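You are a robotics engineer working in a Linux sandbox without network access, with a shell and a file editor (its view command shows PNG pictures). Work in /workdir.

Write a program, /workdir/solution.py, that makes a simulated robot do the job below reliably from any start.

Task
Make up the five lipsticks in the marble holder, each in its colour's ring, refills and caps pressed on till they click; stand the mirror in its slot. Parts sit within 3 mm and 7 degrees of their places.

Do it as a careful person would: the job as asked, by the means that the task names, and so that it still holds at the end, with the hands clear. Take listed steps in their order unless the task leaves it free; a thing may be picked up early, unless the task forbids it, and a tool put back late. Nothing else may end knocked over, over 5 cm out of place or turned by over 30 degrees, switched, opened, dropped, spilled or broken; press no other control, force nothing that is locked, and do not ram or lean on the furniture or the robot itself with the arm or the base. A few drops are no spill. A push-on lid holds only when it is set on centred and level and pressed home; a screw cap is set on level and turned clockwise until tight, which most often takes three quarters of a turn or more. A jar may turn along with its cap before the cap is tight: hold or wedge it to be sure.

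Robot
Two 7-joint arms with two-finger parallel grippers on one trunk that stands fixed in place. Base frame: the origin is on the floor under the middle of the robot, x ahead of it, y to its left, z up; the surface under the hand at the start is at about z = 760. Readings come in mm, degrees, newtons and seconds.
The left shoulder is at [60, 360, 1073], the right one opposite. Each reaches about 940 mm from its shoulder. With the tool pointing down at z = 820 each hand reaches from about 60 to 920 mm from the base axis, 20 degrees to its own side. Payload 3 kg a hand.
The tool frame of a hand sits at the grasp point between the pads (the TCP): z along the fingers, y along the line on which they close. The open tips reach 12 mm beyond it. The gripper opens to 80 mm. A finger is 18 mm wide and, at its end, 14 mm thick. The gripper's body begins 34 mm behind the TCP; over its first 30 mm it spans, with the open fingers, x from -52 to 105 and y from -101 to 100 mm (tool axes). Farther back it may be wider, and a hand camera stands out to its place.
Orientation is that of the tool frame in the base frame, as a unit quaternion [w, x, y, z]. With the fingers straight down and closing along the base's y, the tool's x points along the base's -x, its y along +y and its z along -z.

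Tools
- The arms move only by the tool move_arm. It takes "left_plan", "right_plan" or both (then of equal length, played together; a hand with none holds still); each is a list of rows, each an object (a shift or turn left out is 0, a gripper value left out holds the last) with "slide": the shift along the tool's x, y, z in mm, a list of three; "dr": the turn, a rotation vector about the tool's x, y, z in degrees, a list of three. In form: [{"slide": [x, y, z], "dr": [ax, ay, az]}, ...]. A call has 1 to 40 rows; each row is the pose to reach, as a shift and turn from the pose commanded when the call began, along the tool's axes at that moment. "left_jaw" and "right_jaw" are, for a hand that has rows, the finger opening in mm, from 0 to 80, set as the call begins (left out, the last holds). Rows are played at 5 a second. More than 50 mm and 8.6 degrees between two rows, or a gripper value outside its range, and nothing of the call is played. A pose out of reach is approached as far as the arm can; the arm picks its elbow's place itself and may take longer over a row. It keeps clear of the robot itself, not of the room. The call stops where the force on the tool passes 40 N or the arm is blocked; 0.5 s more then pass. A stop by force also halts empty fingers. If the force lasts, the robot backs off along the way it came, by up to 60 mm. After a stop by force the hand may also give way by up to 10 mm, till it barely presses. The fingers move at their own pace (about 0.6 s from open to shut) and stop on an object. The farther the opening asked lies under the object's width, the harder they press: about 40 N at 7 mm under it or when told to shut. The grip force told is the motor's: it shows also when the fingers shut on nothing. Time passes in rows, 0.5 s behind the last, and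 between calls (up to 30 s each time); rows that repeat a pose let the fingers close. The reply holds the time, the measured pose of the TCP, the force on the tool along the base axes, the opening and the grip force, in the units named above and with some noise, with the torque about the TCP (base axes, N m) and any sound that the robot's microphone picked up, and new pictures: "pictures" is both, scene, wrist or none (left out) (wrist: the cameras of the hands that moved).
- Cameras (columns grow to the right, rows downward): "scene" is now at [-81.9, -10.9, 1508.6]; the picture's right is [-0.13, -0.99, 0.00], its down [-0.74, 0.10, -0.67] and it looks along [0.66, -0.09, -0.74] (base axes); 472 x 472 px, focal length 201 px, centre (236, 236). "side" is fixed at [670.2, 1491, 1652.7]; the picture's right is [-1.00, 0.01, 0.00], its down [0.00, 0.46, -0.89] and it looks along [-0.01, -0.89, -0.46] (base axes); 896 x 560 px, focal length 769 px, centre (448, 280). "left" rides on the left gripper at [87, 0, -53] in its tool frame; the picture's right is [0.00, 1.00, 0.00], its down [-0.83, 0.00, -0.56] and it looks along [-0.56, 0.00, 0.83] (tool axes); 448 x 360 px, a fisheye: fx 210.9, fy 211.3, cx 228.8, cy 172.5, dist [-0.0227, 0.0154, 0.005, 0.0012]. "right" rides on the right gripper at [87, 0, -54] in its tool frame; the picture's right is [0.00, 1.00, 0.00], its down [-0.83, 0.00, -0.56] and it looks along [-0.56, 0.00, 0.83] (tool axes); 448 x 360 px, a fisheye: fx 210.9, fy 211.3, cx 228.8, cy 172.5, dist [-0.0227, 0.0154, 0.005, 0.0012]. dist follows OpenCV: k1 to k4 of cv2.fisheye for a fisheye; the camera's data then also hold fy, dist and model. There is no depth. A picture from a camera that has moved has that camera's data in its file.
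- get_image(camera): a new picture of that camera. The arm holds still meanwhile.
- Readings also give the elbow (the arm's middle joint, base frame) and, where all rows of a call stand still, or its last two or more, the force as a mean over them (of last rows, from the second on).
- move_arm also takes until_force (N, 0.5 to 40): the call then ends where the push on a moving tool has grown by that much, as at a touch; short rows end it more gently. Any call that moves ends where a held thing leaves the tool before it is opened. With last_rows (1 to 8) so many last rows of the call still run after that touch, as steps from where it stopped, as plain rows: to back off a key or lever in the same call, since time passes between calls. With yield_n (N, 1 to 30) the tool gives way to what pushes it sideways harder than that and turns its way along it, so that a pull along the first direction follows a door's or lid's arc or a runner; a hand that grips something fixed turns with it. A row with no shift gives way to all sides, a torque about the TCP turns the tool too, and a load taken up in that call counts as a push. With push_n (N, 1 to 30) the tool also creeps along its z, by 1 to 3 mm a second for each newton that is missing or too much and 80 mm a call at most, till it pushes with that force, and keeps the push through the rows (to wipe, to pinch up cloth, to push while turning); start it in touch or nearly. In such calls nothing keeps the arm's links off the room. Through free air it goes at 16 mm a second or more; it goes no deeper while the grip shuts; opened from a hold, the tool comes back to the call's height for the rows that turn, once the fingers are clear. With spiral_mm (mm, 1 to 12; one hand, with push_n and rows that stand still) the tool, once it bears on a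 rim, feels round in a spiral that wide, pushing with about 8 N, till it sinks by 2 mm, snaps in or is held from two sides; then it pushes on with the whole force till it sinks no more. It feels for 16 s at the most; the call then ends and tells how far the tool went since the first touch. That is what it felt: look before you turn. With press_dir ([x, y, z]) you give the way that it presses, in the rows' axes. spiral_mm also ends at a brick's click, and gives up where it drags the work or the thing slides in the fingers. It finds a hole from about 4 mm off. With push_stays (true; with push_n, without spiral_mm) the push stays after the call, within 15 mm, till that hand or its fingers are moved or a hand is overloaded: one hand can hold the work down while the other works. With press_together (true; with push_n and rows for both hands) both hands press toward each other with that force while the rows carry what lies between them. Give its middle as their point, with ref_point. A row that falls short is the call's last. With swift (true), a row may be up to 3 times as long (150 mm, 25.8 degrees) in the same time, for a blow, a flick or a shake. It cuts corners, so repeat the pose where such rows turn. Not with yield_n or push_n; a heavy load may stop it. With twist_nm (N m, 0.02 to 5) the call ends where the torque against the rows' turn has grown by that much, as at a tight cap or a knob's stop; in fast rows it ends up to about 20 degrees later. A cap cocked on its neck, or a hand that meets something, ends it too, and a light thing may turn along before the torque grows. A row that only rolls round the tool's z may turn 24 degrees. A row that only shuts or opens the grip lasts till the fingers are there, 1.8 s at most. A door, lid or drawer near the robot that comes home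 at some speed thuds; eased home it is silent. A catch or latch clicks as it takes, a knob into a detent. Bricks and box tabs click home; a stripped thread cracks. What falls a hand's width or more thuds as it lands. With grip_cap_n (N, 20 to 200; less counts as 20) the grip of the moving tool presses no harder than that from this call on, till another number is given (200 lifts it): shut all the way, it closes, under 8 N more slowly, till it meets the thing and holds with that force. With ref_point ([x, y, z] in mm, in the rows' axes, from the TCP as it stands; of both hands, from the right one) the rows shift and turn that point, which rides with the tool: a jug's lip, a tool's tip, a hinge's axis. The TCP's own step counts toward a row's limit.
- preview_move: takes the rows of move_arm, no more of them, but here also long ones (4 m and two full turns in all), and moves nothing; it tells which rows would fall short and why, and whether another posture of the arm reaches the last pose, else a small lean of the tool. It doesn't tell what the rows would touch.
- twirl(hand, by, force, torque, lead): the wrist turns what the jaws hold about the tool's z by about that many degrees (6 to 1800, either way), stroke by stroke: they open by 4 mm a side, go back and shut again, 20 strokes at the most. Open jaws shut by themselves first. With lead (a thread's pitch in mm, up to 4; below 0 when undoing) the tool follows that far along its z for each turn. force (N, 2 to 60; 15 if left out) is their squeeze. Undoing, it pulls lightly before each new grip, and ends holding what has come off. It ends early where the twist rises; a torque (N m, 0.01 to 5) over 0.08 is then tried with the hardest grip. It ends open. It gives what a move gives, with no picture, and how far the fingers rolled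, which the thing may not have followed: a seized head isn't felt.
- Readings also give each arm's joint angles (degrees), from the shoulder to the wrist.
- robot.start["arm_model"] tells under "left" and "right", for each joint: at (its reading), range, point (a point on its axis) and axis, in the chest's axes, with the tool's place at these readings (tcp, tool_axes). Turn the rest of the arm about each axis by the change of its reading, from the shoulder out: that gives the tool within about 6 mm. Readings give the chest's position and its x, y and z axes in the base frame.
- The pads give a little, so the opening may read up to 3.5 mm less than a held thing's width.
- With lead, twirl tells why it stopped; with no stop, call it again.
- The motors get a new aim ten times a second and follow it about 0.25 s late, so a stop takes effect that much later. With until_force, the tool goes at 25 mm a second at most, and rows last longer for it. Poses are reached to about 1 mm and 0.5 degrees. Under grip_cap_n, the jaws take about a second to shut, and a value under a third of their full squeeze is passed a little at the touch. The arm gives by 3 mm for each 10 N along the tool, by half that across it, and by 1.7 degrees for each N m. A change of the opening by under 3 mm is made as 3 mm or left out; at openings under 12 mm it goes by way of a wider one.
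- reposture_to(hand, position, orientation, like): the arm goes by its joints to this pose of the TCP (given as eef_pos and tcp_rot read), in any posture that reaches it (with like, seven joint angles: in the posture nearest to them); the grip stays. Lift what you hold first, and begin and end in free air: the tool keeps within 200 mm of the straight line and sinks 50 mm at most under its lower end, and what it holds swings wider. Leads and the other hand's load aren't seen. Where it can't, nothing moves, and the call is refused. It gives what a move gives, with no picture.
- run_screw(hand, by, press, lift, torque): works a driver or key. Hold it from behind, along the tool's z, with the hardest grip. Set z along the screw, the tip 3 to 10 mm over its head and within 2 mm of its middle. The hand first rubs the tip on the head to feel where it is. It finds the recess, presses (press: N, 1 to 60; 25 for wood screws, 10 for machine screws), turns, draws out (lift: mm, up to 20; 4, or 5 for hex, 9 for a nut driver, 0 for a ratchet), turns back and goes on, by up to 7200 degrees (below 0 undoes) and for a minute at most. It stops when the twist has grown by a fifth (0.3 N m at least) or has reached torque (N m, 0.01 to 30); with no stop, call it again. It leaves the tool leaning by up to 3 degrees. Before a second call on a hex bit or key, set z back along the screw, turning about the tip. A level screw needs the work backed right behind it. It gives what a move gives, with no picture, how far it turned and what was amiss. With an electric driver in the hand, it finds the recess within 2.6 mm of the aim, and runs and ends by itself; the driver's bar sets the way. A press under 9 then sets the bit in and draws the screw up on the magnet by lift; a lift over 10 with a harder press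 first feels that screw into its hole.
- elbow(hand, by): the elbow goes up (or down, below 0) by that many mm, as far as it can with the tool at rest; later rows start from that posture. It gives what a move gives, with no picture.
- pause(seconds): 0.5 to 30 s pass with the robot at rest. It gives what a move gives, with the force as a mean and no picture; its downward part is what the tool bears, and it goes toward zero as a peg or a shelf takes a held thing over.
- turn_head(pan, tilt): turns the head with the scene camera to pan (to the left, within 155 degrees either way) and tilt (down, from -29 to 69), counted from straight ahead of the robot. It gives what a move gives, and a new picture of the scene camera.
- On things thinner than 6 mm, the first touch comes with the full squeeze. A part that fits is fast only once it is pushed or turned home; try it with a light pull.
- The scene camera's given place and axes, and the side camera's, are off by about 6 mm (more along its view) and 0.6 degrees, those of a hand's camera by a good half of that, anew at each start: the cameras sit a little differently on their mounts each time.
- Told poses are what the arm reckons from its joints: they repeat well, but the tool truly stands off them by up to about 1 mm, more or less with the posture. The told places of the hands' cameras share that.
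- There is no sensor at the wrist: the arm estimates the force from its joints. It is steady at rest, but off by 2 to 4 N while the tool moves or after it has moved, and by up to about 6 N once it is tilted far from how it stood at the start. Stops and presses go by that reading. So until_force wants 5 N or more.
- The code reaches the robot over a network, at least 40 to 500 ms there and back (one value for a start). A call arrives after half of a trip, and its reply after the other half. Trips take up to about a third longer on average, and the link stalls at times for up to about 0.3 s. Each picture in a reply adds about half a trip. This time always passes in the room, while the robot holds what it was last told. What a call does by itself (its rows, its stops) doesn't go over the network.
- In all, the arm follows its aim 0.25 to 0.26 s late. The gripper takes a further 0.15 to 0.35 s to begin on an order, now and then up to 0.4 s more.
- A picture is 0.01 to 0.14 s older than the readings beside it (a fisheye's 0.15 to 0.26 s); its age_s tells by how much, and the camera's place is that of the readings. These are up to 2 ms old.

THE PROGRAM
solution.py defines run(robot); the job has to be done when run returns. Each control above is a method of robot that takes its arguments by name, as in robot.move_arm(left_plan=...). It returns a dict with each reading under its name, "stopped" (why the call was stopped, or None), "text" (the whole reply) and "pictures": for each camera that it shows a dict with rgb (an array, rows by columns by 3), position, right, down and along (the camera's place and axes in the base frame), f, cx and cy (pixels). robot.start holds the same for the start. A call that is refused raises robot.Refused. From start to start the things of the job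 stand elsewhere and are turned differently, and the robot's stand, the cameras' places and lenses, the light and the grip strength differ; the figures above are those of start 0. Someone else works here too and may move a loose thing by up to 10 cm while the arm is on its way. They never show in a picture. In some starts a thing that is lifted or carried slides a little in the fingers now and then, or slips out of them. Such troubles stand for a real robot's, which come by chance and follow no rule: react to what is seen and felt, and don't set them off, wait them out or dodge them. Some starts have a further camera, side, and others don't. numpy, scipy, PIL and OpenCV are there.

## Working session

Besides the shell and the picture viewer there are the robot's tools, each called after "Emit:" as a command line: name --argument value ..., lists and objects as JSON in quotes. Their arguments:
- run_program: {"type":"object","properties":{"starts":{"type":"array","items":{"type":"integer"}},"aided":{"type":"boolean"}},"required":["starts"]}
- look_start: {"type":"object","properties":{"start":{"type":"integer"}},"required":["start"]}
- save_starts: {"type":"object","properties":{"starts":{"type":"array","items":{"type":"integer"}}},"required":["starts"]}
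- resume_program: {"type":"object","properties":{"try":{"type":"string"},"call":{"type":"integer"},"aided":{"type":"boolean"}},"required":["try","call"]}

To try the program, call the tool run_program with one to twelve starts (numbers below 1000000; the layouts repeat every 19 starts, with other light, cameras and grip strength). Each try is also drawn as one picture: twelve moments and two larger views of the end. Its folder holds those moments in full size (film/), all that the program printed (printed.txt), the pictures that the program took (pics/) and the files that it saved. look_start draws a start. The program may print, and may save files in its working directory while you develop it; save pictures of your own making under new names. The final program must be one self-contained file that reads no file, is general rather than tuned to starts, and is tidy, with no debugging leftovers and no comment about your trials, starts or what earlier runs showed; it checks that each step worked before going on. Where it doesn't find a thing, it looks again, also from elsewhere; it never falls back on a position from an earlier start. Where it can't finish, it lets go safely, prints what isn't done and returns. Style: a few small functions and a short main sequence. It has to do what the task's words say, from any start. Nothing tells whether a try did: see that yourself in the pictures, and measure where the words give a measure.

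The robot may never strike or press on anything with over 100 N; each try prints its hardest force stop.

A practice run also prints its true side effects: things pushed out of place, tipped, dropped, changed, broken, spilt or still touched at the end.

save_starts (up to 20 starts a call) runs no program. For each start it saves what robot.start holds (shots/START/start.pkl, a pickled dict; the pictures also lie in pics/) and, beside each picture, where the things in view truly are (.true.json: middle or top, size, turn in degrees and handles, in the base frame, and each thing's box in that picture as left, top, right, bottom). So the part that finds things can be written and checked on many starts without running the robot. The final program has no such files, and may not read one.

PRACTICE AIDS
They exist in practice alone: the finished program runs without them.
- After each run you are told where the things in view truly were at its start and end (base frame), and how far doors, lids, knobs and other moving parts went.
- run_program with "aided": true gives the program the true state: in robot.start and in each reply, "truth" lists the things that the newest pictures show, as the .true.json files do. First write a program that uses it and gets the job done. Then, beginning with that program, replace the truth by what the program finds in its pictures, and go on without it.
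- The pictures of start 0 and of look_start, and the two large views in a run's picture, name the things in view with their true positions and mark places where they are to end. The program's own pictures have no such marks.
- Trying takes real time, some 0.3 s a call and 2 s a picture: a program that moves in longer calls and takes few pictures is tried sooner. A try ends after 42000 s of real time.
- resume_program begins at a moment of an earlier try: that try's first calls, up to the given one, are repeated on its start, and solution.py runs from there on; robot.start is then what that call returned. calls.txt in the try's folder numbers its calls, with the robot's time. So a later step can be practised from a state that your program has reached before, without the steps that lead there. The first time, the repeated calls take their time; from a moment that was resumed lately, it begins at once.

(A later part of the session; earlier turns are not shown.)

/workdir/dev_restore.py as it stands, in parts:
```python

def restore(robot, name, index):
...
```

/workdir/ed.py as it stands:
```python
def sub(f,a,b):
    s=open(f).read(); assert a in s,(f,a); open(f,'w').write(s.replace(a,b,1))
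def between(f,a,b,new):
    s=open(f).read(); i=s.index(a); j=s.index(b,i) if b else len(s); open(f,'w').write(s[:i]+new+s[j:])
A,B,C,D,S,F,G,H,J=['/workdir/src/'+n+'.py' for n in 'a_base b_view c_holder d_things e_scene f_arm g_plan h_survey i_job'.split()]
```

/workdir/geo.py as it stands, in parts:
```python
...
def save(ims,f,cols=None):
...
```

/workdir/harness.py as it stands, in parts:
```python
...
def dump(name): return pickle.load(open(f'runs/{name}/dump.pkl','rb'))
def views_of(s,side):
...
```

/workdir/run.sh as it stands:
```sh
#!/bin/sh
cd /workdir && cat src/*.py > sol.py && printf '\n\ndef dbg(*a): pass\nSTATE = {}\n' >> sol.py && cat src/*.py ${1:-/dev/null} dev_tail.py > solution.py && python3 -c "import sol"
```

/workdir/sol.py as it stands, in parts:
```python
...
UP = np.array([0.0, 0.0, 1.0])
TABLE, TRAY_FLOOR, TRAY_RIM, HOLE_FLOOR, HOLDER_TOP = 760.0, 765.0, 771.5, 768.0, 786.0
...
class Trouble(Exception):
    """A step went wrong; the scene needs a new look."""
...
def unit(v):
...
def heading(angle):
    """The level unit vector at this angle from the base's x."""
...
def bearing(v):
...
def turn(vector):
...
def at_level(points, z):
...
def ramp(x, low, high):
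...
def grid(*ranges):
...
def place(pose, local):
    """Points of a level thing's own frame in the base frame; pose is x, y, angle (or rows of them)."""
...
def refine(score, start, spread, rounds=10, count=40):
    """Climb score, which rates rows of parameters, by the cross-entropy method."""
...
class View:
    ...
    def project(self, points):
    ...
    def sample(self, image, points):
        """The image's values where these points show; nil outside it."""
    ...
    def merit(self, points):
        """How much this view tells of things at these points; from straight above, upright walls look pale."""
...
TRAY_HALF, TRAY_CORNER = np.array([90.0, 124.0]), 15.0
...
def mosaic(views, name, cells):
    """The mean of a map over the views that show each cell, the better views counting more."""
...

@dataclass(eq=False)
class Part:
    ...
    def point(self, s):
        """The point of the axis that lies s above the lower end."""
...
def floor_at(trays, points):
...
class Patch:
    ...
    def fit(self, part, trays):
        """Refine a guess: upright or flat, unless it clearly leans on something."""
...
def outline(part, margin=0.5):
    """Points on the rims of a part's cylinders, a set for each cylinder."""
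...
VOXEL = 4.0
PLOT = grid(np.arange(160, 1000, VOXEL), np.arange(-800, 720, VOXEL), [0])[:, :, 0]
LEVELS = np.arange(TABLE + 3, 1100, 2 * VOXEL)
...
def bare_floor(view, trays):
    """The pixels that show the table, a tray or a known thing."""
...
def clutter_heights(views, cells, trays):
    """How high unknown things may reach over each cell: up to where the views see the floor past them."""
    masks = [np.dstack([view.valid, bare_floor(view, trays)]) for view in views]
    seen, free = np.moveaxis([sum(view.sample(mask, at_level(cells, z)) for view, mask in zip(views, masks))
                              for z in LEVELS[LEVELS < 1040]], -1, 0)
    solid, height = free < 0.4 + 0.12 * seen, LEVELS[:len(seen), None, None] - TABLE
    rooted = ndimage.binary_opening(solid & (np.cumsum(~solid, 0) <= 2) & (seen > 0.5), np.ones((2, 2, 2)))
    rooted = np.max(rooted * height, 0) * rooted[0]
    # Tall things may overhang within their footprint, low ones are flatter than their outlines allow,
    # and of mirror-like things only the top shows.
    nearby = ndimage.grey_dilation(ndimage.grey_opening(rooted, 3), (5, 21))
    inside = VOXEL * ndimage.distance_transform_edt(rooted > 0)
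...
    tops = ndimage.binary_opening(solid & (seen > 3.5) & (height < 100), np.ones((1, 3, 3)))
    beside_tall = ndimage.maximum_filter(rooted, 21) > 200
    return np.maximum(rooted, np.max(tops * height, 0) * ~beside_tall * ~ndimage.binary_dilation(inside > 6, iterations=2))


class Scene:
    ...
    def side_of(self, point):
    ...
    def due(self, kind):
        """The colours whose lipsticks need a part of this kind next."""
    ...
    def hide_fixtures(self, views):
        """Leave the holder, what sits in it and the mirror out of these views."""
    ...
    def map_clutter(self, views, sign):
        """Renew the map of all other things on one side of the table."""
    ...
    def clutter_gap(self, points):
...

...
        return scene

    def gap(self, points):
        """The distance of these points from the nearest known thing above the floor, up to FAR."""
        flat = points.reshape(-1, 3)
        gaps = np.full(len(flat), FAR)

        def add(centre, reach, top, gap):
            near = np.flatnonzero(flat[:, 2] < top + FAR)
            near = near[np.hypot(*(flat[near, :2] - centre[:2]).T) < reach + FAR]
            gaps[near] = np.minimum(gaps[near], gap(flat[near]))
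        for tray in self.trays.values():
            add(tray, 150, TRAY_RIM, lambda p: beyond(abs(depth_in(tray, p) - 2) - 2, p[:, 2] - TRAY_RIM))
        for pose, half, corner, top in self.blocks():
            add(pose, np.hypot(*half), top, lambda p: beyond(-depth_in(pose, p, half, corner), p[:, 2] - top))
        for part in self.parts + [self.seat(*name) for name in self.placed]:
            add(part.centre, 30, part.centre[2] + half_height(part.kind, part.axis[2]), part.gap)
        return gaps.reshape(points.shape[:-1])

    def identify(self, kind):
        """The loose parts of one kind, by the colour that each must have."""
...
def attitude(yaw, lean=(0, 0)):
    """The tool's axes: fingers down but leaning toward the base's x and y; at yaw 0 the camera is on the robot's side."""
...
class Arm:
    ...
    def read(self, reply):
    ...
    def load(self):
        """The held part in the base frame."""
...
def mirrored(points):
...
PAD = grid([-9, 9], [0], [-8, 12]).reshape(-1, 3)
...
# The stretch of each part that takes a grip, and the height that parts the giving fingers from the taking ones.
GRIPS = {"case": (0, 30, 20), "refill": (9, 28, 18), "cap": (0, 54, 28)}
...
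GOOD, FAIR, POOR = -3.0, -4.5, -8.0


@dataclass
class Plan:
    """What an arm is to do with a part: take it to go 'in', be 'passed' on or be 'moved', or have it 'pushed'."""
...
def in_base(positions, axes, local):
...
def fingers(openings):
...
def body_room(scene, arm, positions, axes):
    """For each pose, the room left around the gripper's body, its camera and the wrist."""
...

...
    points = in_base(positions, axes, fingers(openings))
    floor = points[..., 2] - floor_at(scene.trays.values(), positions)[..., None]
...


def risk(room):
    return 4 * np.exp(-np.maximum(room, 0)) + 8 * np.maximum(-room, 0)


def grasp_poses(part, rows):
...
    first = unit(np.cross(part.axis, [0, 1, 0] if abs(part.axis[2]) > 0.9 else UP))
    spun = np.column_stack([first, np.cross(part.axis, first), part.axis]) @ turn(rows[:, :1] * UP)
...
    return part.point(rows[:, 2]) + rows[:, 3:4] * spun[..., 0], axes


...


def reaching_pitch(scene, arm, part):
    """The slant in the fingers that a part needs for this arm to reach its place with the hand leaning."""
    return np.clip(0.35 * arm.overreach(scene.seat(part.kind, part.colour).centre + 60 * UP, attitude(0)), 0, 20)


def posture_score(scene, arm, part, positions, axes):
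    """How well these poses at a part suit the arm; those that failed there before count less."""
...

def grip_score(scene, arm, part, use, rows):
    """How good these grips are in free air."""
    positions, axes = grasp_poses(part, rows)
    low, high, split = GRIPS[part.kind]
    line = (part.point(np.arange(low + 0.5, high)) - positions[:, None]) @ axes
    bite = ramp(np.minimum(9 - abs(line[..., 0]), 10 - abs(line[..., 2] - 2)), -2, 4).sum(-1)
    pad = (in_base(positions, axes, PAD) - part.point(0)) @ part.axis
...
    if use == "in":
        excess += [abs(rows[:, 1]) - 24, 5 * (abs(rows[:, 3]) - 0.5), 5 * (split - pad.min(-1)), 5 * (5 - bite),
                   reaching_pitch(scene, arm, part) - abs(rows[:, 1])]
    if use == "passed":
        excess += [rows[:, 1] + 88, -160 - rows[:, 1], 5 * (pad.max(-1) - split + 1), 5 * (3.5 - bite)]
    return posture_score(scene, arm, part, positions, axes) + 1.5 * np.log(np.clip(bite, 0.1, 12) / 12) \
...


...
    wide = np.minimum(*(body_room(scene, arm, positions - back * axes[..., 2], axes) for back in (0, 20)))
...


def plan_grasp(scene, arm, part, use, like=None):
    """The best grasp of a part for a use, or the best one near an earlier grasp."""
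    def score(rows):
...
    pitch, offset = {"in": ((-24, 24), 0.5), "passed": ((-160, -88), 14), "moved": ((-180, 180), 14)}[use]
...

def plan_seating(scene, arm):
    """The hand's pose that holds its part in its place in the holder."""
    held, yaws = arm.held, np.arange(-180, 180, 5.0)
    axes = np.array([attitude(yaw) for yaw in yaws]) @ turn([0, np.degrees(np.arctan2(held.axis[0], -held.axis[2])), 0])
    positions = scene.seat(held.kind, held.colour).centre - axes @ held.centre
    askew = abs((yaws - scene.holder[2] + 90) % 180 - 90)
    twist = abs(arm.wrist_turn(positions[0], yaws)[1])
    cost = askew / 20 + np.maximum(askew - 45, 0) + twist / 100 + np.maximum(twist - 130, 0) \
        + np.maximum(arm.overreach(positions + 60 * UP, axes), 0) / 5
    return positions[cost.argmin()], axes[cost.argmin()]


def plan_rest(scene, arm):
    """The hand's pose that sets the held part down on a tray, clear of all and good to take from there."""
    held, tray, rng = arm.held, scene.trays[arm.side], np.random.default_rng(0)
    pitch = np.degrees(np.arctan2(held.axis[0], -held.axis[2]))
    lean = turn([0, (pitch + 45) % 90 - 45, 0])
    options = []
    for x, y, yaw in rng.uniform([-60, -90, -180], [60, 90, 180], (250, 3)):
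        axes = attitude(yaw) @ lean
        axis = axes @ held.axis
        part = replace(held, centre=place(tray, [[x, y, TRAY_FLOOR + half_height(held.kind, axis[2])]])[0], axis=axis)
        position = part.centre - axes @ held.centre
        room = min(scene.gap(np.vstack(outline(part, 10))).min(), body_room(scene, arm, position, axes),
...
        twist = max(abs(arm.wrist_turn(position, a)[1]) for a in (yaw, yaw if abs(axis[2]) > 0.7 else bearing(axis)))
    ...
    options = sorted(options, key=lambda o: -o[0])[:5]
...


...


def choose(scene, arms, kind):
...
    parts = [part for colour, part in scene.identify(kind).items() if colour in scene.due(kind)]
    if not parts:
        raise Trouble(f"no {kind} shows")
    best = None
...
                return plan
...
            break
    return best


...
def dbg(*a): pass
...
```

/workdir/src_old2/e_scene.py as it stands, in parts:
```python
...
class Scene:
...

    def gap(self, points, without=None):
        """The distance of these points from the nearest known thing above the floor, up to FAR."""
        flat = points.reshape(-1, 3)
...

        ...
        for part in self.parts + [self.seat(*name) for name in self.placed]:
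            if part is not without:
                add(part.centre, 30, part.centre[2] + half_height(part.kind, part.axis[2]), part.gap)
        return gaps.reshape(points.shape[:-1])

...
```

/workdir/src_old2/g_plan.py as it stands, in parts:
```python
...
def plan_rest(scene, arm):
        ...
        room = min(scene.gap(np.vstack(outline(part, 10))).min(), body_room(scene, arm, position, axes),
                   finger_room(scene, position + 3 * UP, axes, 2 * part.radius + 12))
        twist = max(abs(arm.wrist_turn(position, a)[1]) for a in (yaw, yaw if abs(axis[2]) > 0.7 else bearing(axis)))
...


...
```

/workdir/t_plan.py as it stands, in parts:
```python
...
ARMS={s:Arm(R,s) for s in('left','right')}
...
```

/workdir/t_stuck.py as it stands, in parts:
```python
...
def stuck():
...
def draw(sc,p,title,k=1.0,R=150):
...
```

```bash
cd /workdir; cp -r src src_old2
python3 - <<'E'
from ed import *
sub(S,'''    inside = VOXEL * ndimage.distance_transform_edt(rooted > 0)
    rooted = np.where(nearby > 130, np.minimum(nearby, 4 * rooted), rooted - np.minimum(inside, 0.6 * rooted))
''','''    inside = VOXEL * ndimage.distance_transform_edt(rooted > 0)
    flatter = np.minimum(inside, 0.6 * rooted) * (ndimage.maximum_filter(nearby, (17, 1)) < 130)
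    rooted = np.where(nearby > 130, np.minimum(nearby, 4 * rooted), rooted - flatter)
''')
sub(S,'''    def gap(self, points, without=None):''','''    def without(self, part):
        scene = copy.copy(self)
        scene.parts = [other for other in self.parts if other is not part]
        return scene

    def gap(self, points):''')
sub(S,'''            if part is not without:
                add(part.centre''','''            add(part.centre''')
between(G,'# The stretch of each part','@dataclass','''TIP = grid([-9, 9], [0, 14], [12]).reshape(-1, 3)
# The stretch of each part that takes a grip, and the height that parts the giving fingers from the taking ones.
GRIPS = {"case": (0, 30, 20), "refill": (9, 28, 18), "cap": (0, 54, 28)}
SKEWS = {"case": 35, "refill": 22, "cap": 50}  # how far from square the fingers may shut on a part just to move it
GOOD, FAIR, POOR = -3.0, -4.5, -8.0


''')
between(G,'def finger_room','def reaching_pitch','''def finger_room(scene, positions, axes, openings):
    points = in_base(positions, axes, fingers(openings))
    floor = points[..., 2] - floor_at(scene.trays.values(), positions)[..., None]
    return np.minimum.reduce([scene.gap(points), scene.clutter_gap(points) + 3, floor + 0.7]).min(-1)


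def risk(room):
    return 4 * np.exp(-np.maximum(room, 0)) + 8 * np.maximum(-room, 0)


def grasp_poses(part, rows):
    """Tool poses for rows of: spin about the part's axis, pitch from along it, height on it, offset across it, skew."""
    first = unit(np.cross(part.axis, [0, 1, 0] if abs(part.axis[2]) > 0.9 else UP))
    spun = np.column_stack([first, np.cross(part.axis, first), part.axis]) @ turn(rows[:, :1] * UP)
    axes = spun @ turn(rows[:, 1:2] * [0, 1, 0]) @ attitude(0) @ turn(rows[:, 4:5] * UP)
    return part.point(rows[:, 2]) + rows[:, 3:4] * spun[..., 0], axes


def width_between(part, positions, axes):
    """The opening at which the pads first touch the part."""
    skin = np.vstack([np.linspace(*np.split(rims, 2), 9).reshape(-1, 3) for rims in outline(part, 0)])
    local = (skin - positions[:, None]) @ axes
    return 2 * np.maximum((abs(local[..., 1]) * ramp(abs(local[..., 0]), 16, 11)).max(-1), part.radius)


''')
between(G,'def grip_score','def plan_seating','''def grip_score(scene, arm, part, use, rows):
    """How good these grips are in free air."""
    positions, axes = grasp_poses(part, rows)
    low, high, split = GRIPS[part.kind]
    line = (part.point(np.arange(low + 0.5, high)) - positions[:, None]) @ axes
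    bite = ramp(np.minimum(9 - abs(line[..., 0]), 10 - abs(line[..., 2] - 2)), -2, 4).sum(-1)
    pad = (in_base(positions, axes, PAD) - part.point(0)) @ part.axis
    skew = np.degrees(np.arcsin(np.minimum(abs(axes[..., 1] @ part.axis), 1)))
    if part.kind != "refill":
        skew = np.minimum(skew, 30 + 2 * (90 - skew))  # from end to end
    lowest = in_base(positions, axes, mirrored(TIP + [0, part.radius, 0]))[..., 2].min(-1)
    excess = [10 * (1.5 - bite), skew - SKEWS[part.kind], floor_at(scene.trays.values(), part.centre) - lowest,
              abs(line[..., 1].mean(-1)) - (0 if part.kind == "refill" else 6) - 3]
    if use == "in":
        excess += [abs(rows[:, 1]) - 24, 5 * (abs(rows[:, 3]) - 0.5), 5 * (split - pad.min(-1)), 5 * (5 - bite),
                   reaching_pitch(scene, arm, part) - abs(rows[:, 1])]
    if use == "passed":
        excess += [rows[:, 1] + 88, -160 - rows[:, 1], 5 * (pad.max(-1) - split + 1), 5 * (3.5 - bite)]
    return posture_score(scene, arm, part, positions, axes) + 1.5 * np.log(np.clip(bite, 0.1, 12) / 12) \\
        - (skew / SKEWS[part.kind]) ** 2 - 2 * np.maximum(excess, 0).sum(0)


def room_score(scene, arm, part, positions, axes, play):
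    """How clear of other things the hand stays as it comes to these grips, with some play a side, and shuts."""
    others, width = scene.without(part), width_between(part, positions, axes)
    opening = np.minimum(width + 2 * np.clip(play, 1, 6), 80)
    near = np.minimum.reduce([finger_room(others, positions, axes, width)] +
                             [finger_room(others, positions - back * axes[..., 2], axes, opening) for back in (0, 8, 18)])
    wide = np.minimum(*(body_room(scene, arm, positions - back * axes[..., 2], axes) for back in (0, 20)))
    return -risk(near / 1.3) - risk(wide / 4) - risk((opening - width) / 2.6) - 0.01 * abs(width + 2 * play - opening)


def plan_grasp(scene, arm, part, use, like=None):
    """The best grasp of a part for a use, or the best one near an earlier grasp."""
    def score(rows):
        rows = rows * free
        return grip_score(scene, arm, part, use, rows) + room_score(scene, arm, part, *grasp_poses(part, rows), rows[:, 5])
    pitch, offset = {"in": ((-24, 24), 0.5), "passed": ((-160, -88), 14), "moved": ((-180, 180), 14)}[use]
    free = np.array([1, 1, 1, 1, use == "moved", 1])
    rows = free * np.random.default_rng(0).uniform([0, pitch[0], -5, -offset, -95, 1.5],
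                                                   [360, pitch[1], part.length + 5, offset, 95, 5], (120000, 6))
    axes = grasp_poses(part, rows)[1]
    alike = np.einsum("nij,ij->n", axes, like.axes) > 2.8 if like else True
    rows = rows[np.argsort(~((axes[:, 2, 2] < -0.82) & alike), kind="stable")[:600 if like else 10000]]
    rows = rows[np.argsort(grip_score(scene, arm, part, use, rows) < -7, kind="stable")[:700 if use == "moved" else 300]]
    starts = [*rows[np.argsort(-score(rows))[:4]], *([like.row] if like else [])]
    row, best = max((refine(score, start, [5, 4, 2, min(offset, 1.5), 5, 0.7], 10, 20) for start in starts), key=lambda fit: fit[1])
    positions, axes = grasp_poses(part, free * row[None])
    opening = width_between(part, positions, axes)[0] + 2 * np.clip(row[5], 1, 6)
    return Plan(arm, part, use, best, positions[0], axes[0], opening, free * row)


def ease(scene, arm, part):
    """What a lying part's place costs a plain grasp across its middle; nil for a good place."""
    leans = [25 * k * part.axis for k in (-1, 0, 1)] + [12 * k * np.cross(UP, part.axis) for k in (-1, 1)]
    axes = np.array([attitude(bearing(part.axis) + flip, lean) for flip in (0, 180) for lean in leans])
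    positions = part.point(np.mean(GRIPS[part.kind][:2])) - 9 * axes[..., 2]
    scores = posture_score(scene, arm, part, positions, axes) + room_score(scene, arm, part, positions, axes, 5)
    return min(scores.max() + 1.5, 0)


def push_poses(part, way, rows):
    """Tool poses and openings for a push with the leading edge of one fingertip.

    The rows hold two leans, the yaw, the edge's place above the axis, behind and beside the part,
    and the opening, whose sign tells the finger.
    """
    sliding = abs(way @ part.axis) > 0.5
    middle, extent = (part.centre, part.length / 2) if sliding else (part.point(np.mean(GRIPS[part.kind][:2])), part.radius)
    axes = turn(rows[:, :3] * [1, 1, 0]) @ turn(rows[:, 2:3] * UP) @ attitude(0)
    openings = np.clip(abs(rows[:, 6]), 0, 80)
    corners = (TIP + np.multiply.outer(openings, [[0, 0.5, 0]])) * np.where(rows[:, 6:, None] < 0, [1, -1, 1], 1)
    corners = corners @ np.swapaxes(axes, 1, 2)
    lead = corners @ way - (corners @ way).max(1, keepdims=True)
    weights = np.exp(lead / 2)[..., None]
    edges = (corners * weights).sum(1) / weights.sum(1)
    edges += np.outer((corners @ way).max(1) - edges @ way, way)
    spots = middle + rows[:, 3:4] * UP - (extent + rows[:, 4:5]) * way + rows[:, 5:6] * np.cross(UP, way)
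    return spots - edges, axes, openings


def push_score(scene, arm, part, way, length, rows):
    positions, axes, openings = push_poses(part, way, rows)
    others, sliding = scene.without(part), abs(way @ part.axis) > 0.5
    stops = [positions + t * way for t in np.linspace(0, length + 3, 2 + int(length / 14))]
    near = np.minimum.reduce([finger_room(others, stop, axes, openings) for stop in stops]
                             + [part.gap(in_base(positions + z * UP, axes, fingers(openings))).min(-1) for z in (0, 5, 10)])
    wide = np.minimum.reduce([body_room(scene, arm, stop, axes) for stop in stops[::-2] + stops[:1]])
    skew = np.sin(2 * np.radians(rows[:, 2] - bearing(way))) ** 2
    excess = [rows[:, 3] - (0.25 if sliding else 0.6) * part.radius, abs(rows[:, 5]) - 0.2 * part.radius, 1 - rows[:, 4],
              abs(rows[:, 6]) - 80]
    return posture_score(scene, arm, part, positions, axes) - risk(near / 1.3) - risk(wide / 4) \\
        - 1.5 * np.maximum(excess, 0).sum(0) - 0.05 * rows[:, 4] - (1.2 if sliding else 0.5) * skew


def plan_stroke(scene, arm, part, way, length):
    """The best way to push a lying part so far."""
    def score(rows):
        return push_score(scene, arm, part, way, length, rows)
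    rows = np.random.default_rng(0).uniform([-28, -28, 0, 0, 3, 0, -80], [28, 28, 360, 4, 6, 0, 80], (400, 7))
    rows[:, :2] *= np.linspace(0, 1, len(rows))[:, None] ** 0.5
    row, best = max((refine(score, start, [5, 5, 8, 1.2, 1, 1, 10], 10, 20) for start in rows[np.argsort(-score(rows))[:3]]),
                    key=lambda fit: fit[1])
    positions, axes, openings = push_poses(part, way, row[None])
    return Plan(arm, part, "pushed", best, positions[0], axes[0], openings[0], row, (length + row[4]) * way)


def free_pushes(scene, part, ways):
    """Each push along these ways that runs the part into nothing and not toward the table's edge."""
    def room(points):
        return np.minimum(others.gap(points), scene.clutter_gap(points) + 6).min()
    others, points = scene.without(part), np.vstack(outline(part, 0))
    front = min(min(tray[0] for tray in scene.trays.values()) - TRAY_HALF[0] - 15, part.centre[0] - 4)
    for way in ways:
        for length in (12, 20, 30, 42, 56, 72, 90):
            swept = points + np.multiply.outer(np.arange(3, length + 4, 3), way)[:, None]
            if room(swept) < min(room(points), 0.5) - 1.5 or (part.centre + length * way)[0] < front:
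                break
            yield way, length, replace(part, centre=part.centre + length * way)


def plan_push(scene, arm, part, ways):
    """The best push that brings a lying part to where it can be grasped."""
    best = Plan(arm, part, "pushed", -np.inf)
    options = [(ease(scene.without(part), arm, moved) - length / 80, way, length)
               for way, length, moved in free_pushes(scene, part, ways)]
    for way in ways:
        after, _, length = max((o for o in options if o[1] is way), key=lambda o: o[0], default=(-np.inf, way, 0))
        if after > max(best.score, POOR):
            plan = plan_stroke(scene, arm, part, way, length)
            best = max(best, replace(plan, score=plan.score + after), key=lambda plan: plan.score)
    return best


def plan_pushes(scene, arm, part):
    """The best push along or across a lying part's axis, or the first of two if one won't do."""
    ways = list(heading(bearing(part.axis) + np.arange(0, 360, 90)))
    best, spent = plan_push(scene, arm, part, ways), None
    for way, length, moved in free_pushes(scene, part, ways):
        if best.score < FAIR and way is not spent:
            first = plan_stroke(scene, arm, part, way, length)
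            if first.score < max(best.score, 2 * POOR):
                spent = way
            else:
                second = plan_push(scene.without(part), arm, moved, [k * np.cross(UP, way) for k in (-1, 1)])
                best = max(best, replace(first, score=first.score + min(second.score + 1, 0) - length / 80), key=lambda plan: plan.score)
    return best


def plan_clearing(scene, arms, part, neighbour):
    """Move a neighbour out of a part's way."""
    plan = plan_grasp(scene, arms[scene.side_of(neighbour.centre)], neighbour, "moved")
    after = plan_grasp(scene.without(neighbour), arms[scene.side_of(part.centre)], part, "moved").score
    return replace(plan, score=plan.score + np.clip(after + 2.5, -4, 0))


''')
between(G,'def choose',None,'''def options(scene, arms, parts):
    """Plans for these parts, in rounds from the most to the least direct."""
    jobs = [(arms[scene.side_of(part.centre)], part) for part in parts]
    yield (plan_grasp(scene, arm, part, "in" if part.axis[2] > 0.9 else "passed") for arm, part in jobs)
    yield (plan_grasp(scene, arm, part, "moved") for arm, part in jobs)
    yield (plan_clearing(scene, arms, part, other) for part in parts for other in scene.parts
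           if other is not part and np.linalg.norm(other.centre - part.centre) < 70)
    yield (plan_pushes(scene, arm, part) for arm, part in jobs if abs(part.axis[2]) < 0.7)


def choose(scene, arms, kind):
    """The plan for the next part of a kind: the first that is good, else the best of the first round with a fair one."""
    parts = [part for colour, part in scene.identify(kind).items() if colour in scene.due(kind)]
    if not parts:
        raise Trouble(f"no {kind} shows")
    best = None
    for plans in options(scene, arms, parts):
        for plan in plans:
            dbg('  option', str(plan.part), plan.use, plan.score)
            if plan.score > GOOD:
                return plan
            best = plan if best is None or plan.score > best.score else best
        if best.score > FAIR:
            break
    return best
''')
s=open(G).read()
s=s.replace("finger_room(scene, position + 3 * UP, axes, 2 * part.radius + 12))","finger_room(scene, position + 3 * UP, axes, arm.opening + 12))")
open(G,'w').write(s)
E
cat > t_push.py <<'E'
from t_stuck import *
def d2(sc,g):
    if g.position is None: return 'none'
    o=sc.without(g.part)
    t='%s %s %.1f (lean %.0f f%.1f b%.0f w%.0f'%(g.use,g.part,g.score,np.degrees(np.arccos(-g.axes[2,2])),finger_room(o,g.position[None],g.axes[None],np.array([g.opening]))[0],body_room(sc,g.arm,g.position[None],g.axes[None])[0],g.opening)
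    if g.stroke is not None: t+=' %s%.0f'%('slide' if abs(unit(g.stroke)@g.part.axis)>.5 else 'roll',np.linalg.norm(g.stroke))
    else: t+=' skew%.0f'%np.degrees(np.arcsin(abs(g.axes[:,1]@g.part.axis)))
    return t+')'
ALL=list(pickle.load(open('data/stuck.pkl','rb')))
def one(n):
    s,i,parts,placed,score=ALL[n]; sc=load(s); sc.parts,sc.placed=parts,placed; p=parts[i]; t=time.time(); row=[]; best=None
    for plans in list(options(sc,ARMS,[p]))[1:]:
        for g in plans:
            row.append('%s %.0f'%(g.use[0],g.score))
            if best is None or g.score>best.score: best=g
        if best.score>FAIR: break
    print(n,f's{s}',p,'%.0f'%score,'%.0fs'%(time.time()-t),row,d2(sc,best),flush=True)
    return best.position,best.axes,best.opening,best.stroke,d2(sc,best)
if __name__=='__main__':
    import multiprocessing as mp
    N=list(map(int,sys.argv[1:])) or range(len(ALL))
    with mp.Pool(2) as P: R=P.map(one,N,1)
    pickle.dump(dict(zip(N,R)),open('data/push.pkl','wb'))
E
export OMP_NUM_THREADS=1 OPENBLAS_NUM_THREADS=1; ./run.sh; time timeout 560 python3 t_push.py 2>&1 | sort -n
```

```text
0 s0 pink refill -6 4s ['m -6', 'm -4'] moved orange cap -3.9 (lean 5 f7.0 b12 w42 skew21)
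1 s0 purple cap -12 1s ['m -1'] moved purple cap -1.5 (lean 8 f5.3 b10 w46 skew37)
2 s1 brown refill -11 4s ['m -9', 'p -3'] pushed brown refill -3.0 (lean 0 f9.1 b12 w5 slide95)
3 s1 orange refill -85 27s ['m -46', 'p -16'] pushed orange refill -15.9 (lean 28 f3.5 b-0 w40 roll32)
4 s2 red refill -8 1s ['m -3'] moved red refill -2.5 (lean 9 f2.7 b6 w31 skew16)
5 s2 pink cap -13 1s ['m -1'] moved pink cap -1.4 (lean 15 f3.6 b12 w44 skew30)
6 s3 pink refill -5 1s ['m -2'] moved pink refill -1.7 (lean 8 f4.5 b9 w30 skew18)
7 s3 red refill -13 3s ['m -7', 'p -3'] pushed red refill -3.2 (lean 5 f4.1 b12 w40 slide16)
8 s4 purple refill -5 4s ['m -5', 'p -2'] pushed purple refill -1.8 (lean 10 f2.1 b12 w62 roll21)
9 s4 orange refill -23 4s ['m -9', 'm -2'] moved pink cap -1.5 (lean 13 f2.8 b12 w41 skew19)
10 s4 purple cap -40 2s ['m -4'] moved purple cap -4.3 (lean 17 f3.6 b2 w79 skew81)
11 s5 purple refill -13 4s ['m -21', 'm -4'] moved red cap -4.2 (lean 0 f15.0 b12 w35 skew0)
12 s5 pink refill -15 4s ['m -5', 'm -0'] moved orange cap -0.3 (lean 2 f6.6 b12 w34 skew5)
13 s5 purple cap -5 1s ['m -1'] moved purple cap -1.2 (lean 8 f6.8 b8 w71 skew90)
14 s5 pink cap -12 1s ['m -2'] moved pink cap -2.3 (lean 9 f4.4 b5 w47 skew32)
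15 s7 orange refill -15 3s ['m -9', 'p -2'] pushed orange refill -2.4 (lean 19 f2.1 b12 w15 slide58)
16 s8 orange refill -5 1s ['m -3'] moved orange refill -3.5 (lean 22 f2.2 b10 w26 skew10)
17 s8 red refill -12 2s ['m -4'] moved red refill -3.9 (lean 19 f2.5 b6 w30 skew15)
18 s8 pink cap -32 1s ['m -1'] moved pink cap -1.3 (lean 14 f6.6 b12 w66 skew90)
19 s10 red refill -14 5s ['m -5', 'p -4'] pushed red refill -4.1 (lean 32 f4.8 b6 w39 roll95)
20 s11 purple cap -28 12s ['m -11', 'p -inf'] moved purple cap -10.6 (lean 7 f1.6 b-2 w52 skew37)
21 s12 pink refill -28 9s ['m -21', 'p -30'] moved pink refill -21.0 (lean 32 f-1.5 b2 w24 skew5)
22 s12 orange cap -13 3s ['m -5', 'p -4'] pushed orange cap -3.6 (lean 27 f6.0 b10 w18 slide61)
23 s12 purple cap -16 4s ['m -6', 'p -8'] moved purple cap -6.2 (lean 17 f4.5 b-0 w55 skew42)
24 s13 brown refill -5 1s ['m -4'] moved brown refill -4.4 (lean 18 f1.0 b12 w26 skew1)
25 s13 orange refill -13 1s ['m -4'] moved orange refill -3.7 (lean 9 f3.1 b2 w30 skew8)
26 s13 red refill -30 28s ['m -15', 'm -5', 'p -27'] moved pink cap -4.6 (lean 11 f6.5 b12 w39 skew14)
27 s13 brown cap -5 1s ['m -1'] moved brown cap -0.9 (lean 8 f5.8 b12 w70 skew89)
28 s14 purple refill -8 1s ['m -4'] moved purple refill -4.0 (lean 11 f1.7 b11 w33 skew12)
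29 s14 pink cap -5 1s ['m -1'] moved pink cap -0.7 (lean 5 f7.0 b12 w44 skew28)
30 s15 red refill -6 4s ['m -6', 'm -3'] moved purple cap -2.6 (lean 7 f2.4 b7 w63 skew46)
31 s15 purple cap -6 1s ['m -2'] moved purple cap -2.1 (lean 7 f5.4 b8 w58 skew44)
32 s17 orange refill -7 52s ['m -6', 'p -9'] moved orange refill -6.0 (lean 23 f2.6 b1 w24 skew0)
33 s17 pink cap -7 1s ['m -1'] moved pink cap -1.3 (lean 14 f5.5 b12 w79 skew90)
34 s18 orange refill -13 1s ['m -3'] moved orange refill -2.7 (lean 18 f3.2 b9 w29 skew15)
35 s18 red refill -55 17s ['m -27', 'm -5', 'p -3'] pushed red refill -3.4 (lean 9 f3.3 b7 w70 slide94)
real	2m9.117s
user	3m54.196s
sys	0m4.501s
```

```bash
cd /workdir; cat > t_case.py <<'E'
from t_push import *
rows=[]
for n in map(int,sys.argv[1:]):
    s,i,parts,placed,score=ALL[n]; sc=load(s); sc.parts,sc.placed=parts,placed; p=parts[i]
    V,H,T=views_of(s,sc.side_of(p.centre)); ims=[draw(sc,p,f'{n} s{s} {p}',1.1,150)]
    for v in sorted(V,key=lambda v:-v.merit(p.centre)*v.sample(v.valid,p.centre[None])[0])[:4]:
        x,y=v.project(p.centre); im=cv2.getRectSubPix(v.picture['rgb'],(150,150),(float(x),float(y)))
        ims.append(cv2.resize(im,(330,330),interpolation=cv2.INTER_CUBIC))
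    rows.append(np.hstack(ims)); print(n,p.centre.round(1),p.axis.round(2))
cv2.imwrite('v/a.png',np.vstack(rows)[...,::-1])
E
python3 t_case.py 3 11 21 20
```

```text
3 [ 526.7 -382.1  773.2] [ 0.99 -0.12  0.  ]
11 [569.5 267.9 768.2] [0.02 1.   0.  ]
21 [669.9 340.7 768.2] [0.35 0.94 0.  ]
20 [ 774.3 -387.   771. ] [-0.37  0.93  0.  ]
```

View /workdir/v/a.png

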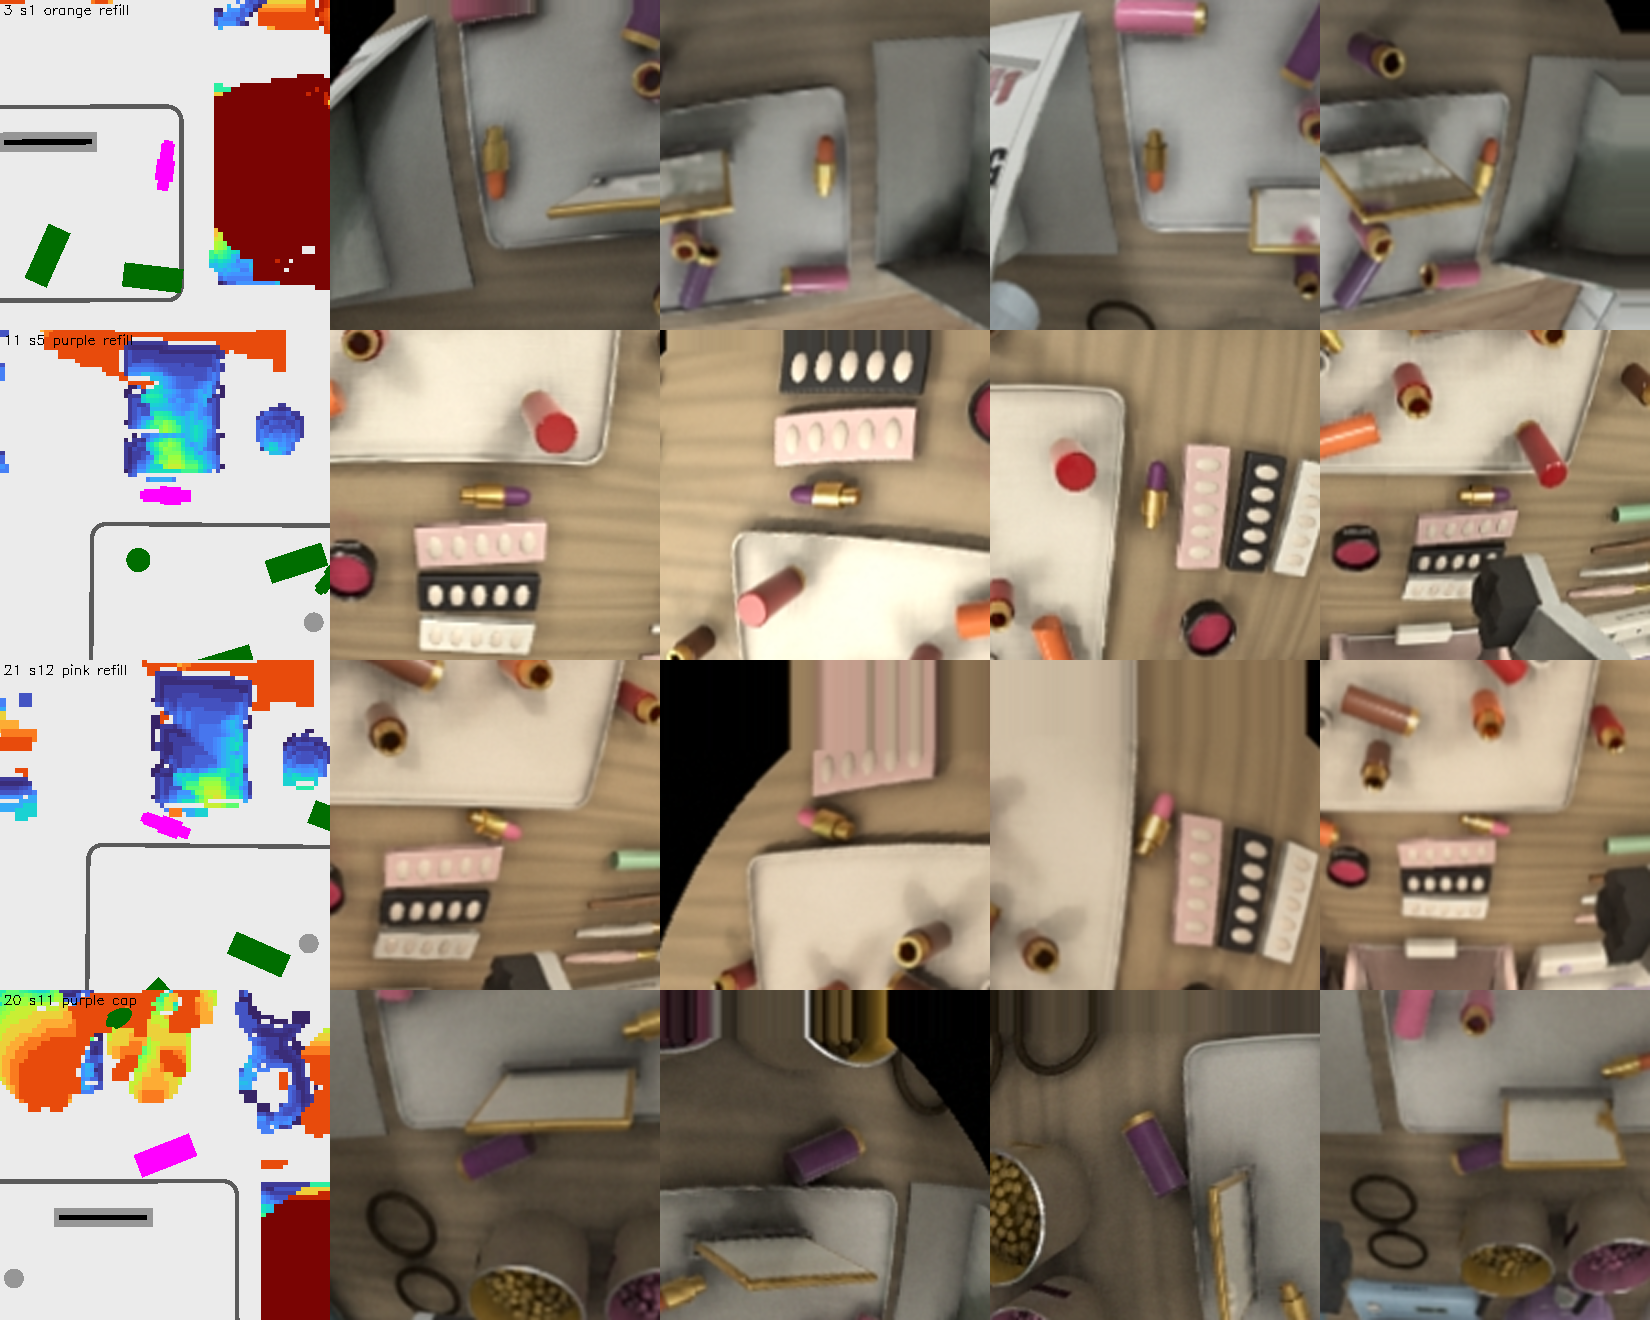

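```bash
cd /workdir; cat > t_flat.py <<'E'
from harness import *
def flat_cells(views, cells):
    def blur(image, size): return ndimage.gaussian_filter(image, size)
    total=energy=weights=0
    for view in views:
        spots=at_level(cells, TABLE+3)
        weight=ndimage.minimum_filter(view.sample(view.free, spots),3)
        light=view.sample(cv2.GaussianBlur(view.light,(0,0),0.8), spots)
        detail=light-blur(light*weight,2.5)/(blur(weight,2.5)+1e-6)
        total,energy,weights=total+weight*detail,energy+weight*detail**2,weights+weight
    shared=blur((total**2-energy)/np.maximum(weights-1,1),2.2)
    return shared/(blur(energy,2.2)+0.003*weights+1e-6),weights
rows=[]
for s in starts():
    sc=pickle.load(open(f'data/scene{s}.pkl','rb')); A=[];B=[];M=[]
    for side,k in(('right',-1),('left',1)):
        V,H,T=views_of(s,side); sc.hide_fixtures(V)
        m=k*(PLOT[0,:,1]-H[1])>0; cells=PLOT[:,m]
        f,w=flat_cells(V,cells); A.append(f*(w>2.5))
        M.append(np.clip(128+110*mosaic(V,'light',at_level(cells,763)),0,255))
    A=np.hstack(A); M=np.hstack(M)
    i0=int((sc.holder[0]-150-160)/4); j0=max(int((sc.holder[1]-600+800)/4),0); box=np.s_[i0:i0+125,j0:j0+290]
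    col=lambda x:cv2.applyColorMap((np.clip(x,0,1)*255).astype(np.uint8),cv2.COLORMAP_TURBO)
    rows.append(np.hstack([cv2.resize(x[box][::-1,::-1],(640,276)) for x in(cv2.cvtColor(M.astype(np.uint8),cv2.COLOR_GRAY2BGR),col(A),col(sc.heights/120))]))
cv2.imwrite('v/a.png',np.vstack(rows))
E
python3 t_flat.py 5 12 11 1
```

```text
(no output)
```

View /workdir/v/a.png

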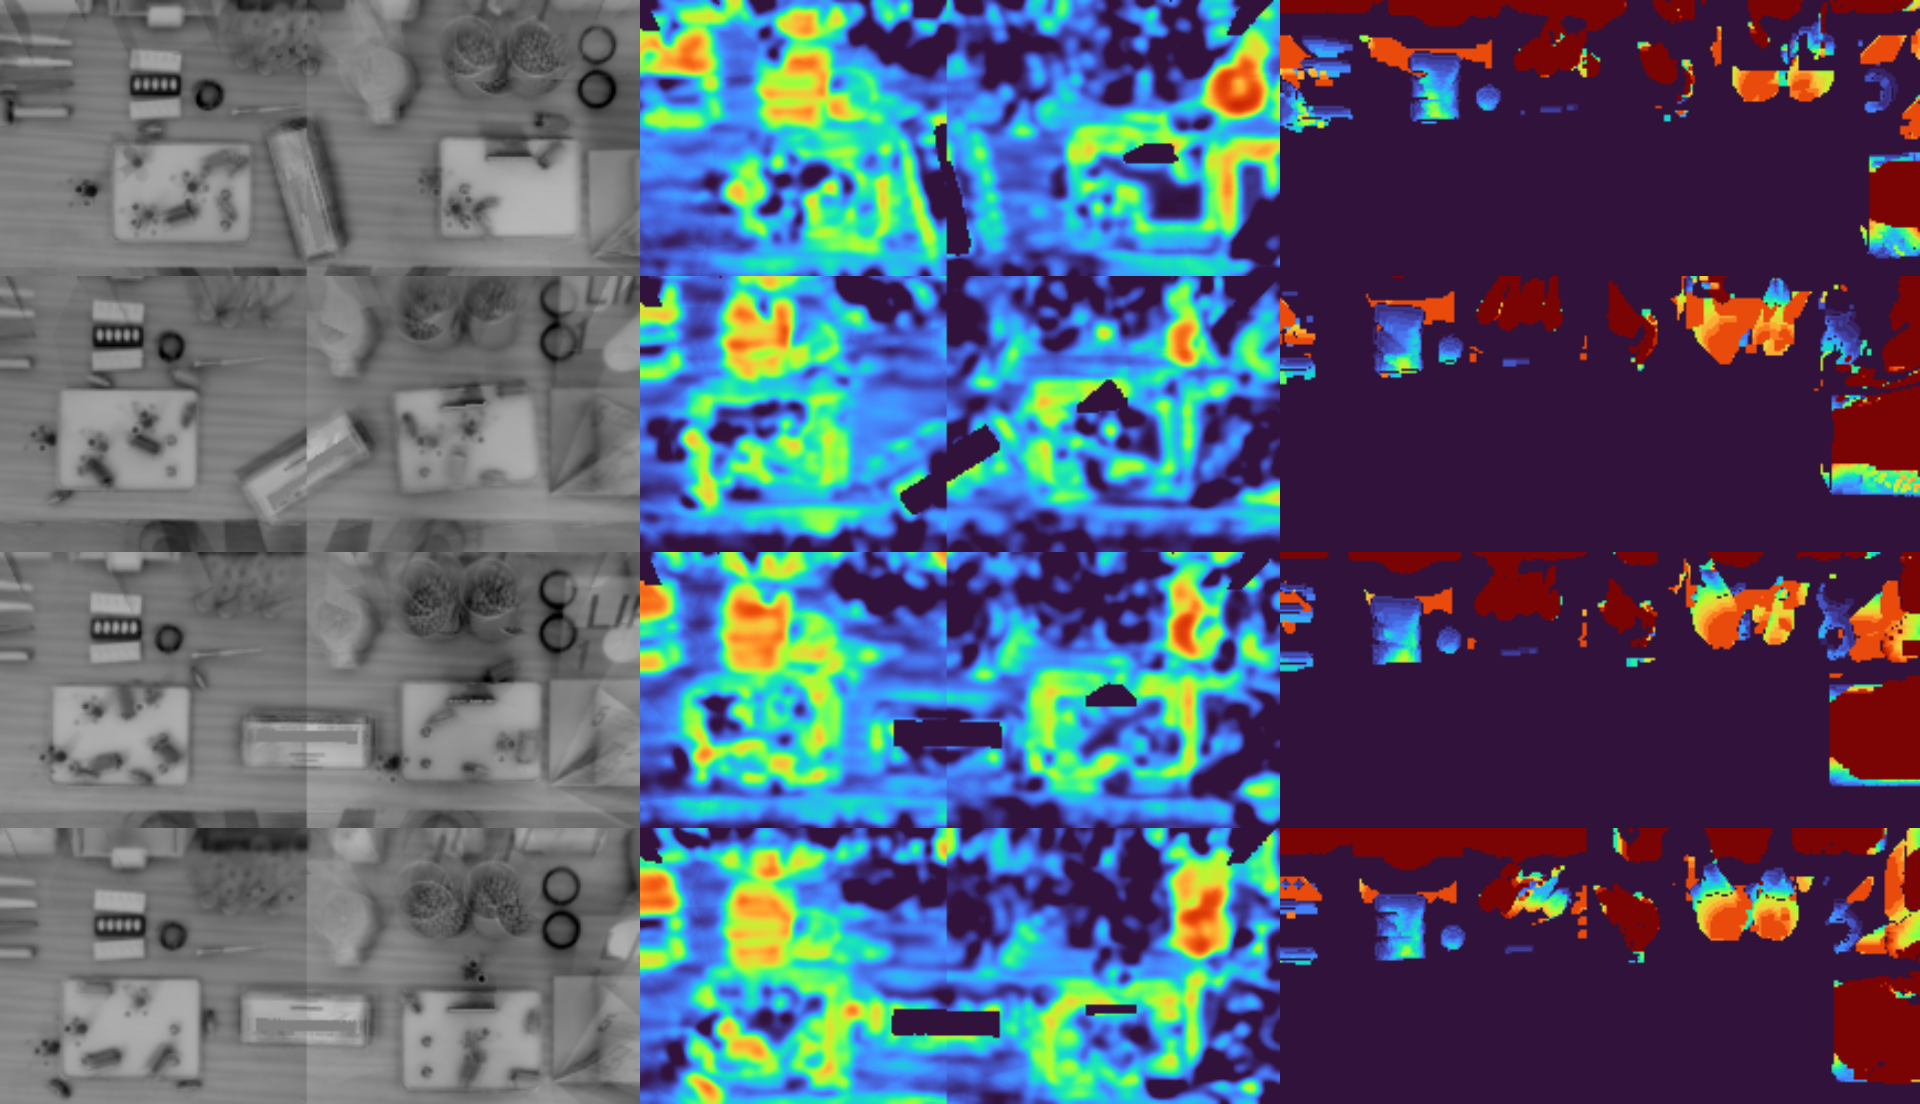

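```bash
cd /workdir; python3 - <<'E'
from ed import *
between(S,'def clutter_heights','class Scene','''def flatness(views, cells):
    """How well the views agree on a pattern at the table's height, up to 1."""
    blur, spots, total, energy, weights = ndimage.gaussian_filter, at_level(cells, TABLE + 3), 0, 0, 0
    for view in views:
        weight, light = ndimage.minimum_filter(view.sample(view.free, spots), 3), view.sample(blur(view.light, 0.8), spots)
        detail = light - blur(light * weight, 2.5) / (blur(weight, 2.5) + 1e-6)
        total, energy, weights = total + weight * detail, energy + weight * detail ** 2, weights + weight
    shared = blur((total ** 2 - energy) / np.maximum(weights - 1, 1), 2.2)
    return (weights > 2.5) * shared / (blur(energy, 2.2) + 0.003 * weights + 1e-6)


def clutter_heights(views, cells, trays):
    """How high unknown things may reach over each cell: up to where the views see the floor past them."""
    masks = [np.dstack([view.valid, bare_floor(view, trays)]) for view in views]
    seen, free = np.moveaxis([sum(view.sample(mask, at_level(cells, z)) for view, mask in zip(views, masks))
                              for z in LEVELS[LEVELS < 1040]], -1, 0)
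    solid, height = free < 0.4 + 0.12 * seen, LEVELS[:len(seen), None, None] - TABLE
    rooted = ndimage.binary_opening(solid & (np.cumsum(~solid, 0) <= 2) & (seen > 0.5), np.ones((2, 2, 2)))
    flat = flatness(views, cells) > 0.42
    rooted = np.max(rooted * height, 0) * rooted[0]
    rooted = np.where(flat & (ndimage.maximum_filter(rooted, 9) < 200), np.minimum(rooted, 3), rooted)
    # Tall things may overhang within their footprint, and of mirror-like things only the top shows.
    nearby = ndimage.grey_dilation(ndimage.grey_opening(rooted, 3), (5, 21))
    rooted = np.where(nearby > 130, np.minimum(nearby, 4 * rooted), rooted)
    tops = ndimage.binary_opening(solid & (seen > 3.5) & (height < 100), np.ones((1, 3, 3)))
    return np.maximum(rooted, np.max(tops * height, 0) * (ndimage.maximum_filter(rooted, 21) < 200) * ~flat)


''')
E
cat > t_map3.py <<'E'
from harness import *
def one(s):
    sc=pickle.load(open(f'data/scene{s}.pkl','rb')); M=[]
    for side,k in(('right',-1),('left',1)):
        V,H,T=views_of(s,side); sc.hide_fixtures(V)
        m=k*(PLOT[0,:,1]-H[1])>0; cells=PLOT[:,m]
        M.append(np.clip(128+110*mosaic(V,'light',at_level(cells,763)),0,255)); sc.map_clutter(V,k)
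    sc.clutter=sc.clutter.astype(np.float32); pickle.dump(sc,open(f'data/scene{s}.pkl','wb'))
    M=np.hstack(M)
    i0=int((sc.holder[0]-150-160)/4); j0=max(int((sc.holder[1]-600+800)/4),0); box=np.s_[i0:i0+115,j0:j0+290]
    im=cv2.cvtColor(M.astype(np.uint8),cv2.COLOR_GRAY2BGR); h=sc.heights
    im[h>0]=(0.3*im+0.7*cv2.applyColorMap((np.clip(h/150,0,1)*255).astype(np.uint8),cv2.COLORMAP_TURBO))[h>0]
    im=cv2.resize(im[box][::-1,::-1],(640,254)); cv2.putText(im,str(s),(3,245),0,.6,(0,0,255),2); return im[...,::-1]
import multiprocessing as mp
with mp.Pool(2) as P: geo.save(P.map(one,starts(),1)[:18],'v/a.png',3)
E
export OMP_NUM_THREADS=1 OPENBLAS_NUM_THREADS=1; ./run.sh; time python3 t_map3.py
```

```text
multiprocessing.pool.RemoteTraceback: 
"""
Traceback (most recent call last):
  File "/workdir/t_map3.py", line 12, in one
    im[h>0]=(0.3*im+0.7*cv2.applyColorMap((np.clip(h/150,0,1)*255).astype(np.uint8),cv2.COLORMAP_TURBO))[h>0]
             ~~~~~~^~~~~~~~~~~~~~~~~~~~~~~~~~~~~~~~~~~~~~~~~~~~~~~~~~~~~~~~~~~~~~~~~~~~~~~~~~~~~~~~~~~~
ValueError: operands could not be broadcast together with shapes (210,379,3) (210,380,3) 
"""

The above exception was the direct cause of the following exception:

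Traceback (most recent call last):
  File "/workdir/t_map3.py", line 15, in <module>
    with mp.Pool(2) as P: geo.save(P.map(one,starts(),1)[:18],'v/a.png',3)
                                   ~~~~~^^^^^^^^^^^^^^^^
ValueError: operands could not be broadcast together with shapes (210,379,3) (210,380,3) 

real	0m31.034s
user	0m54.975s
sys	0m3.437s
```

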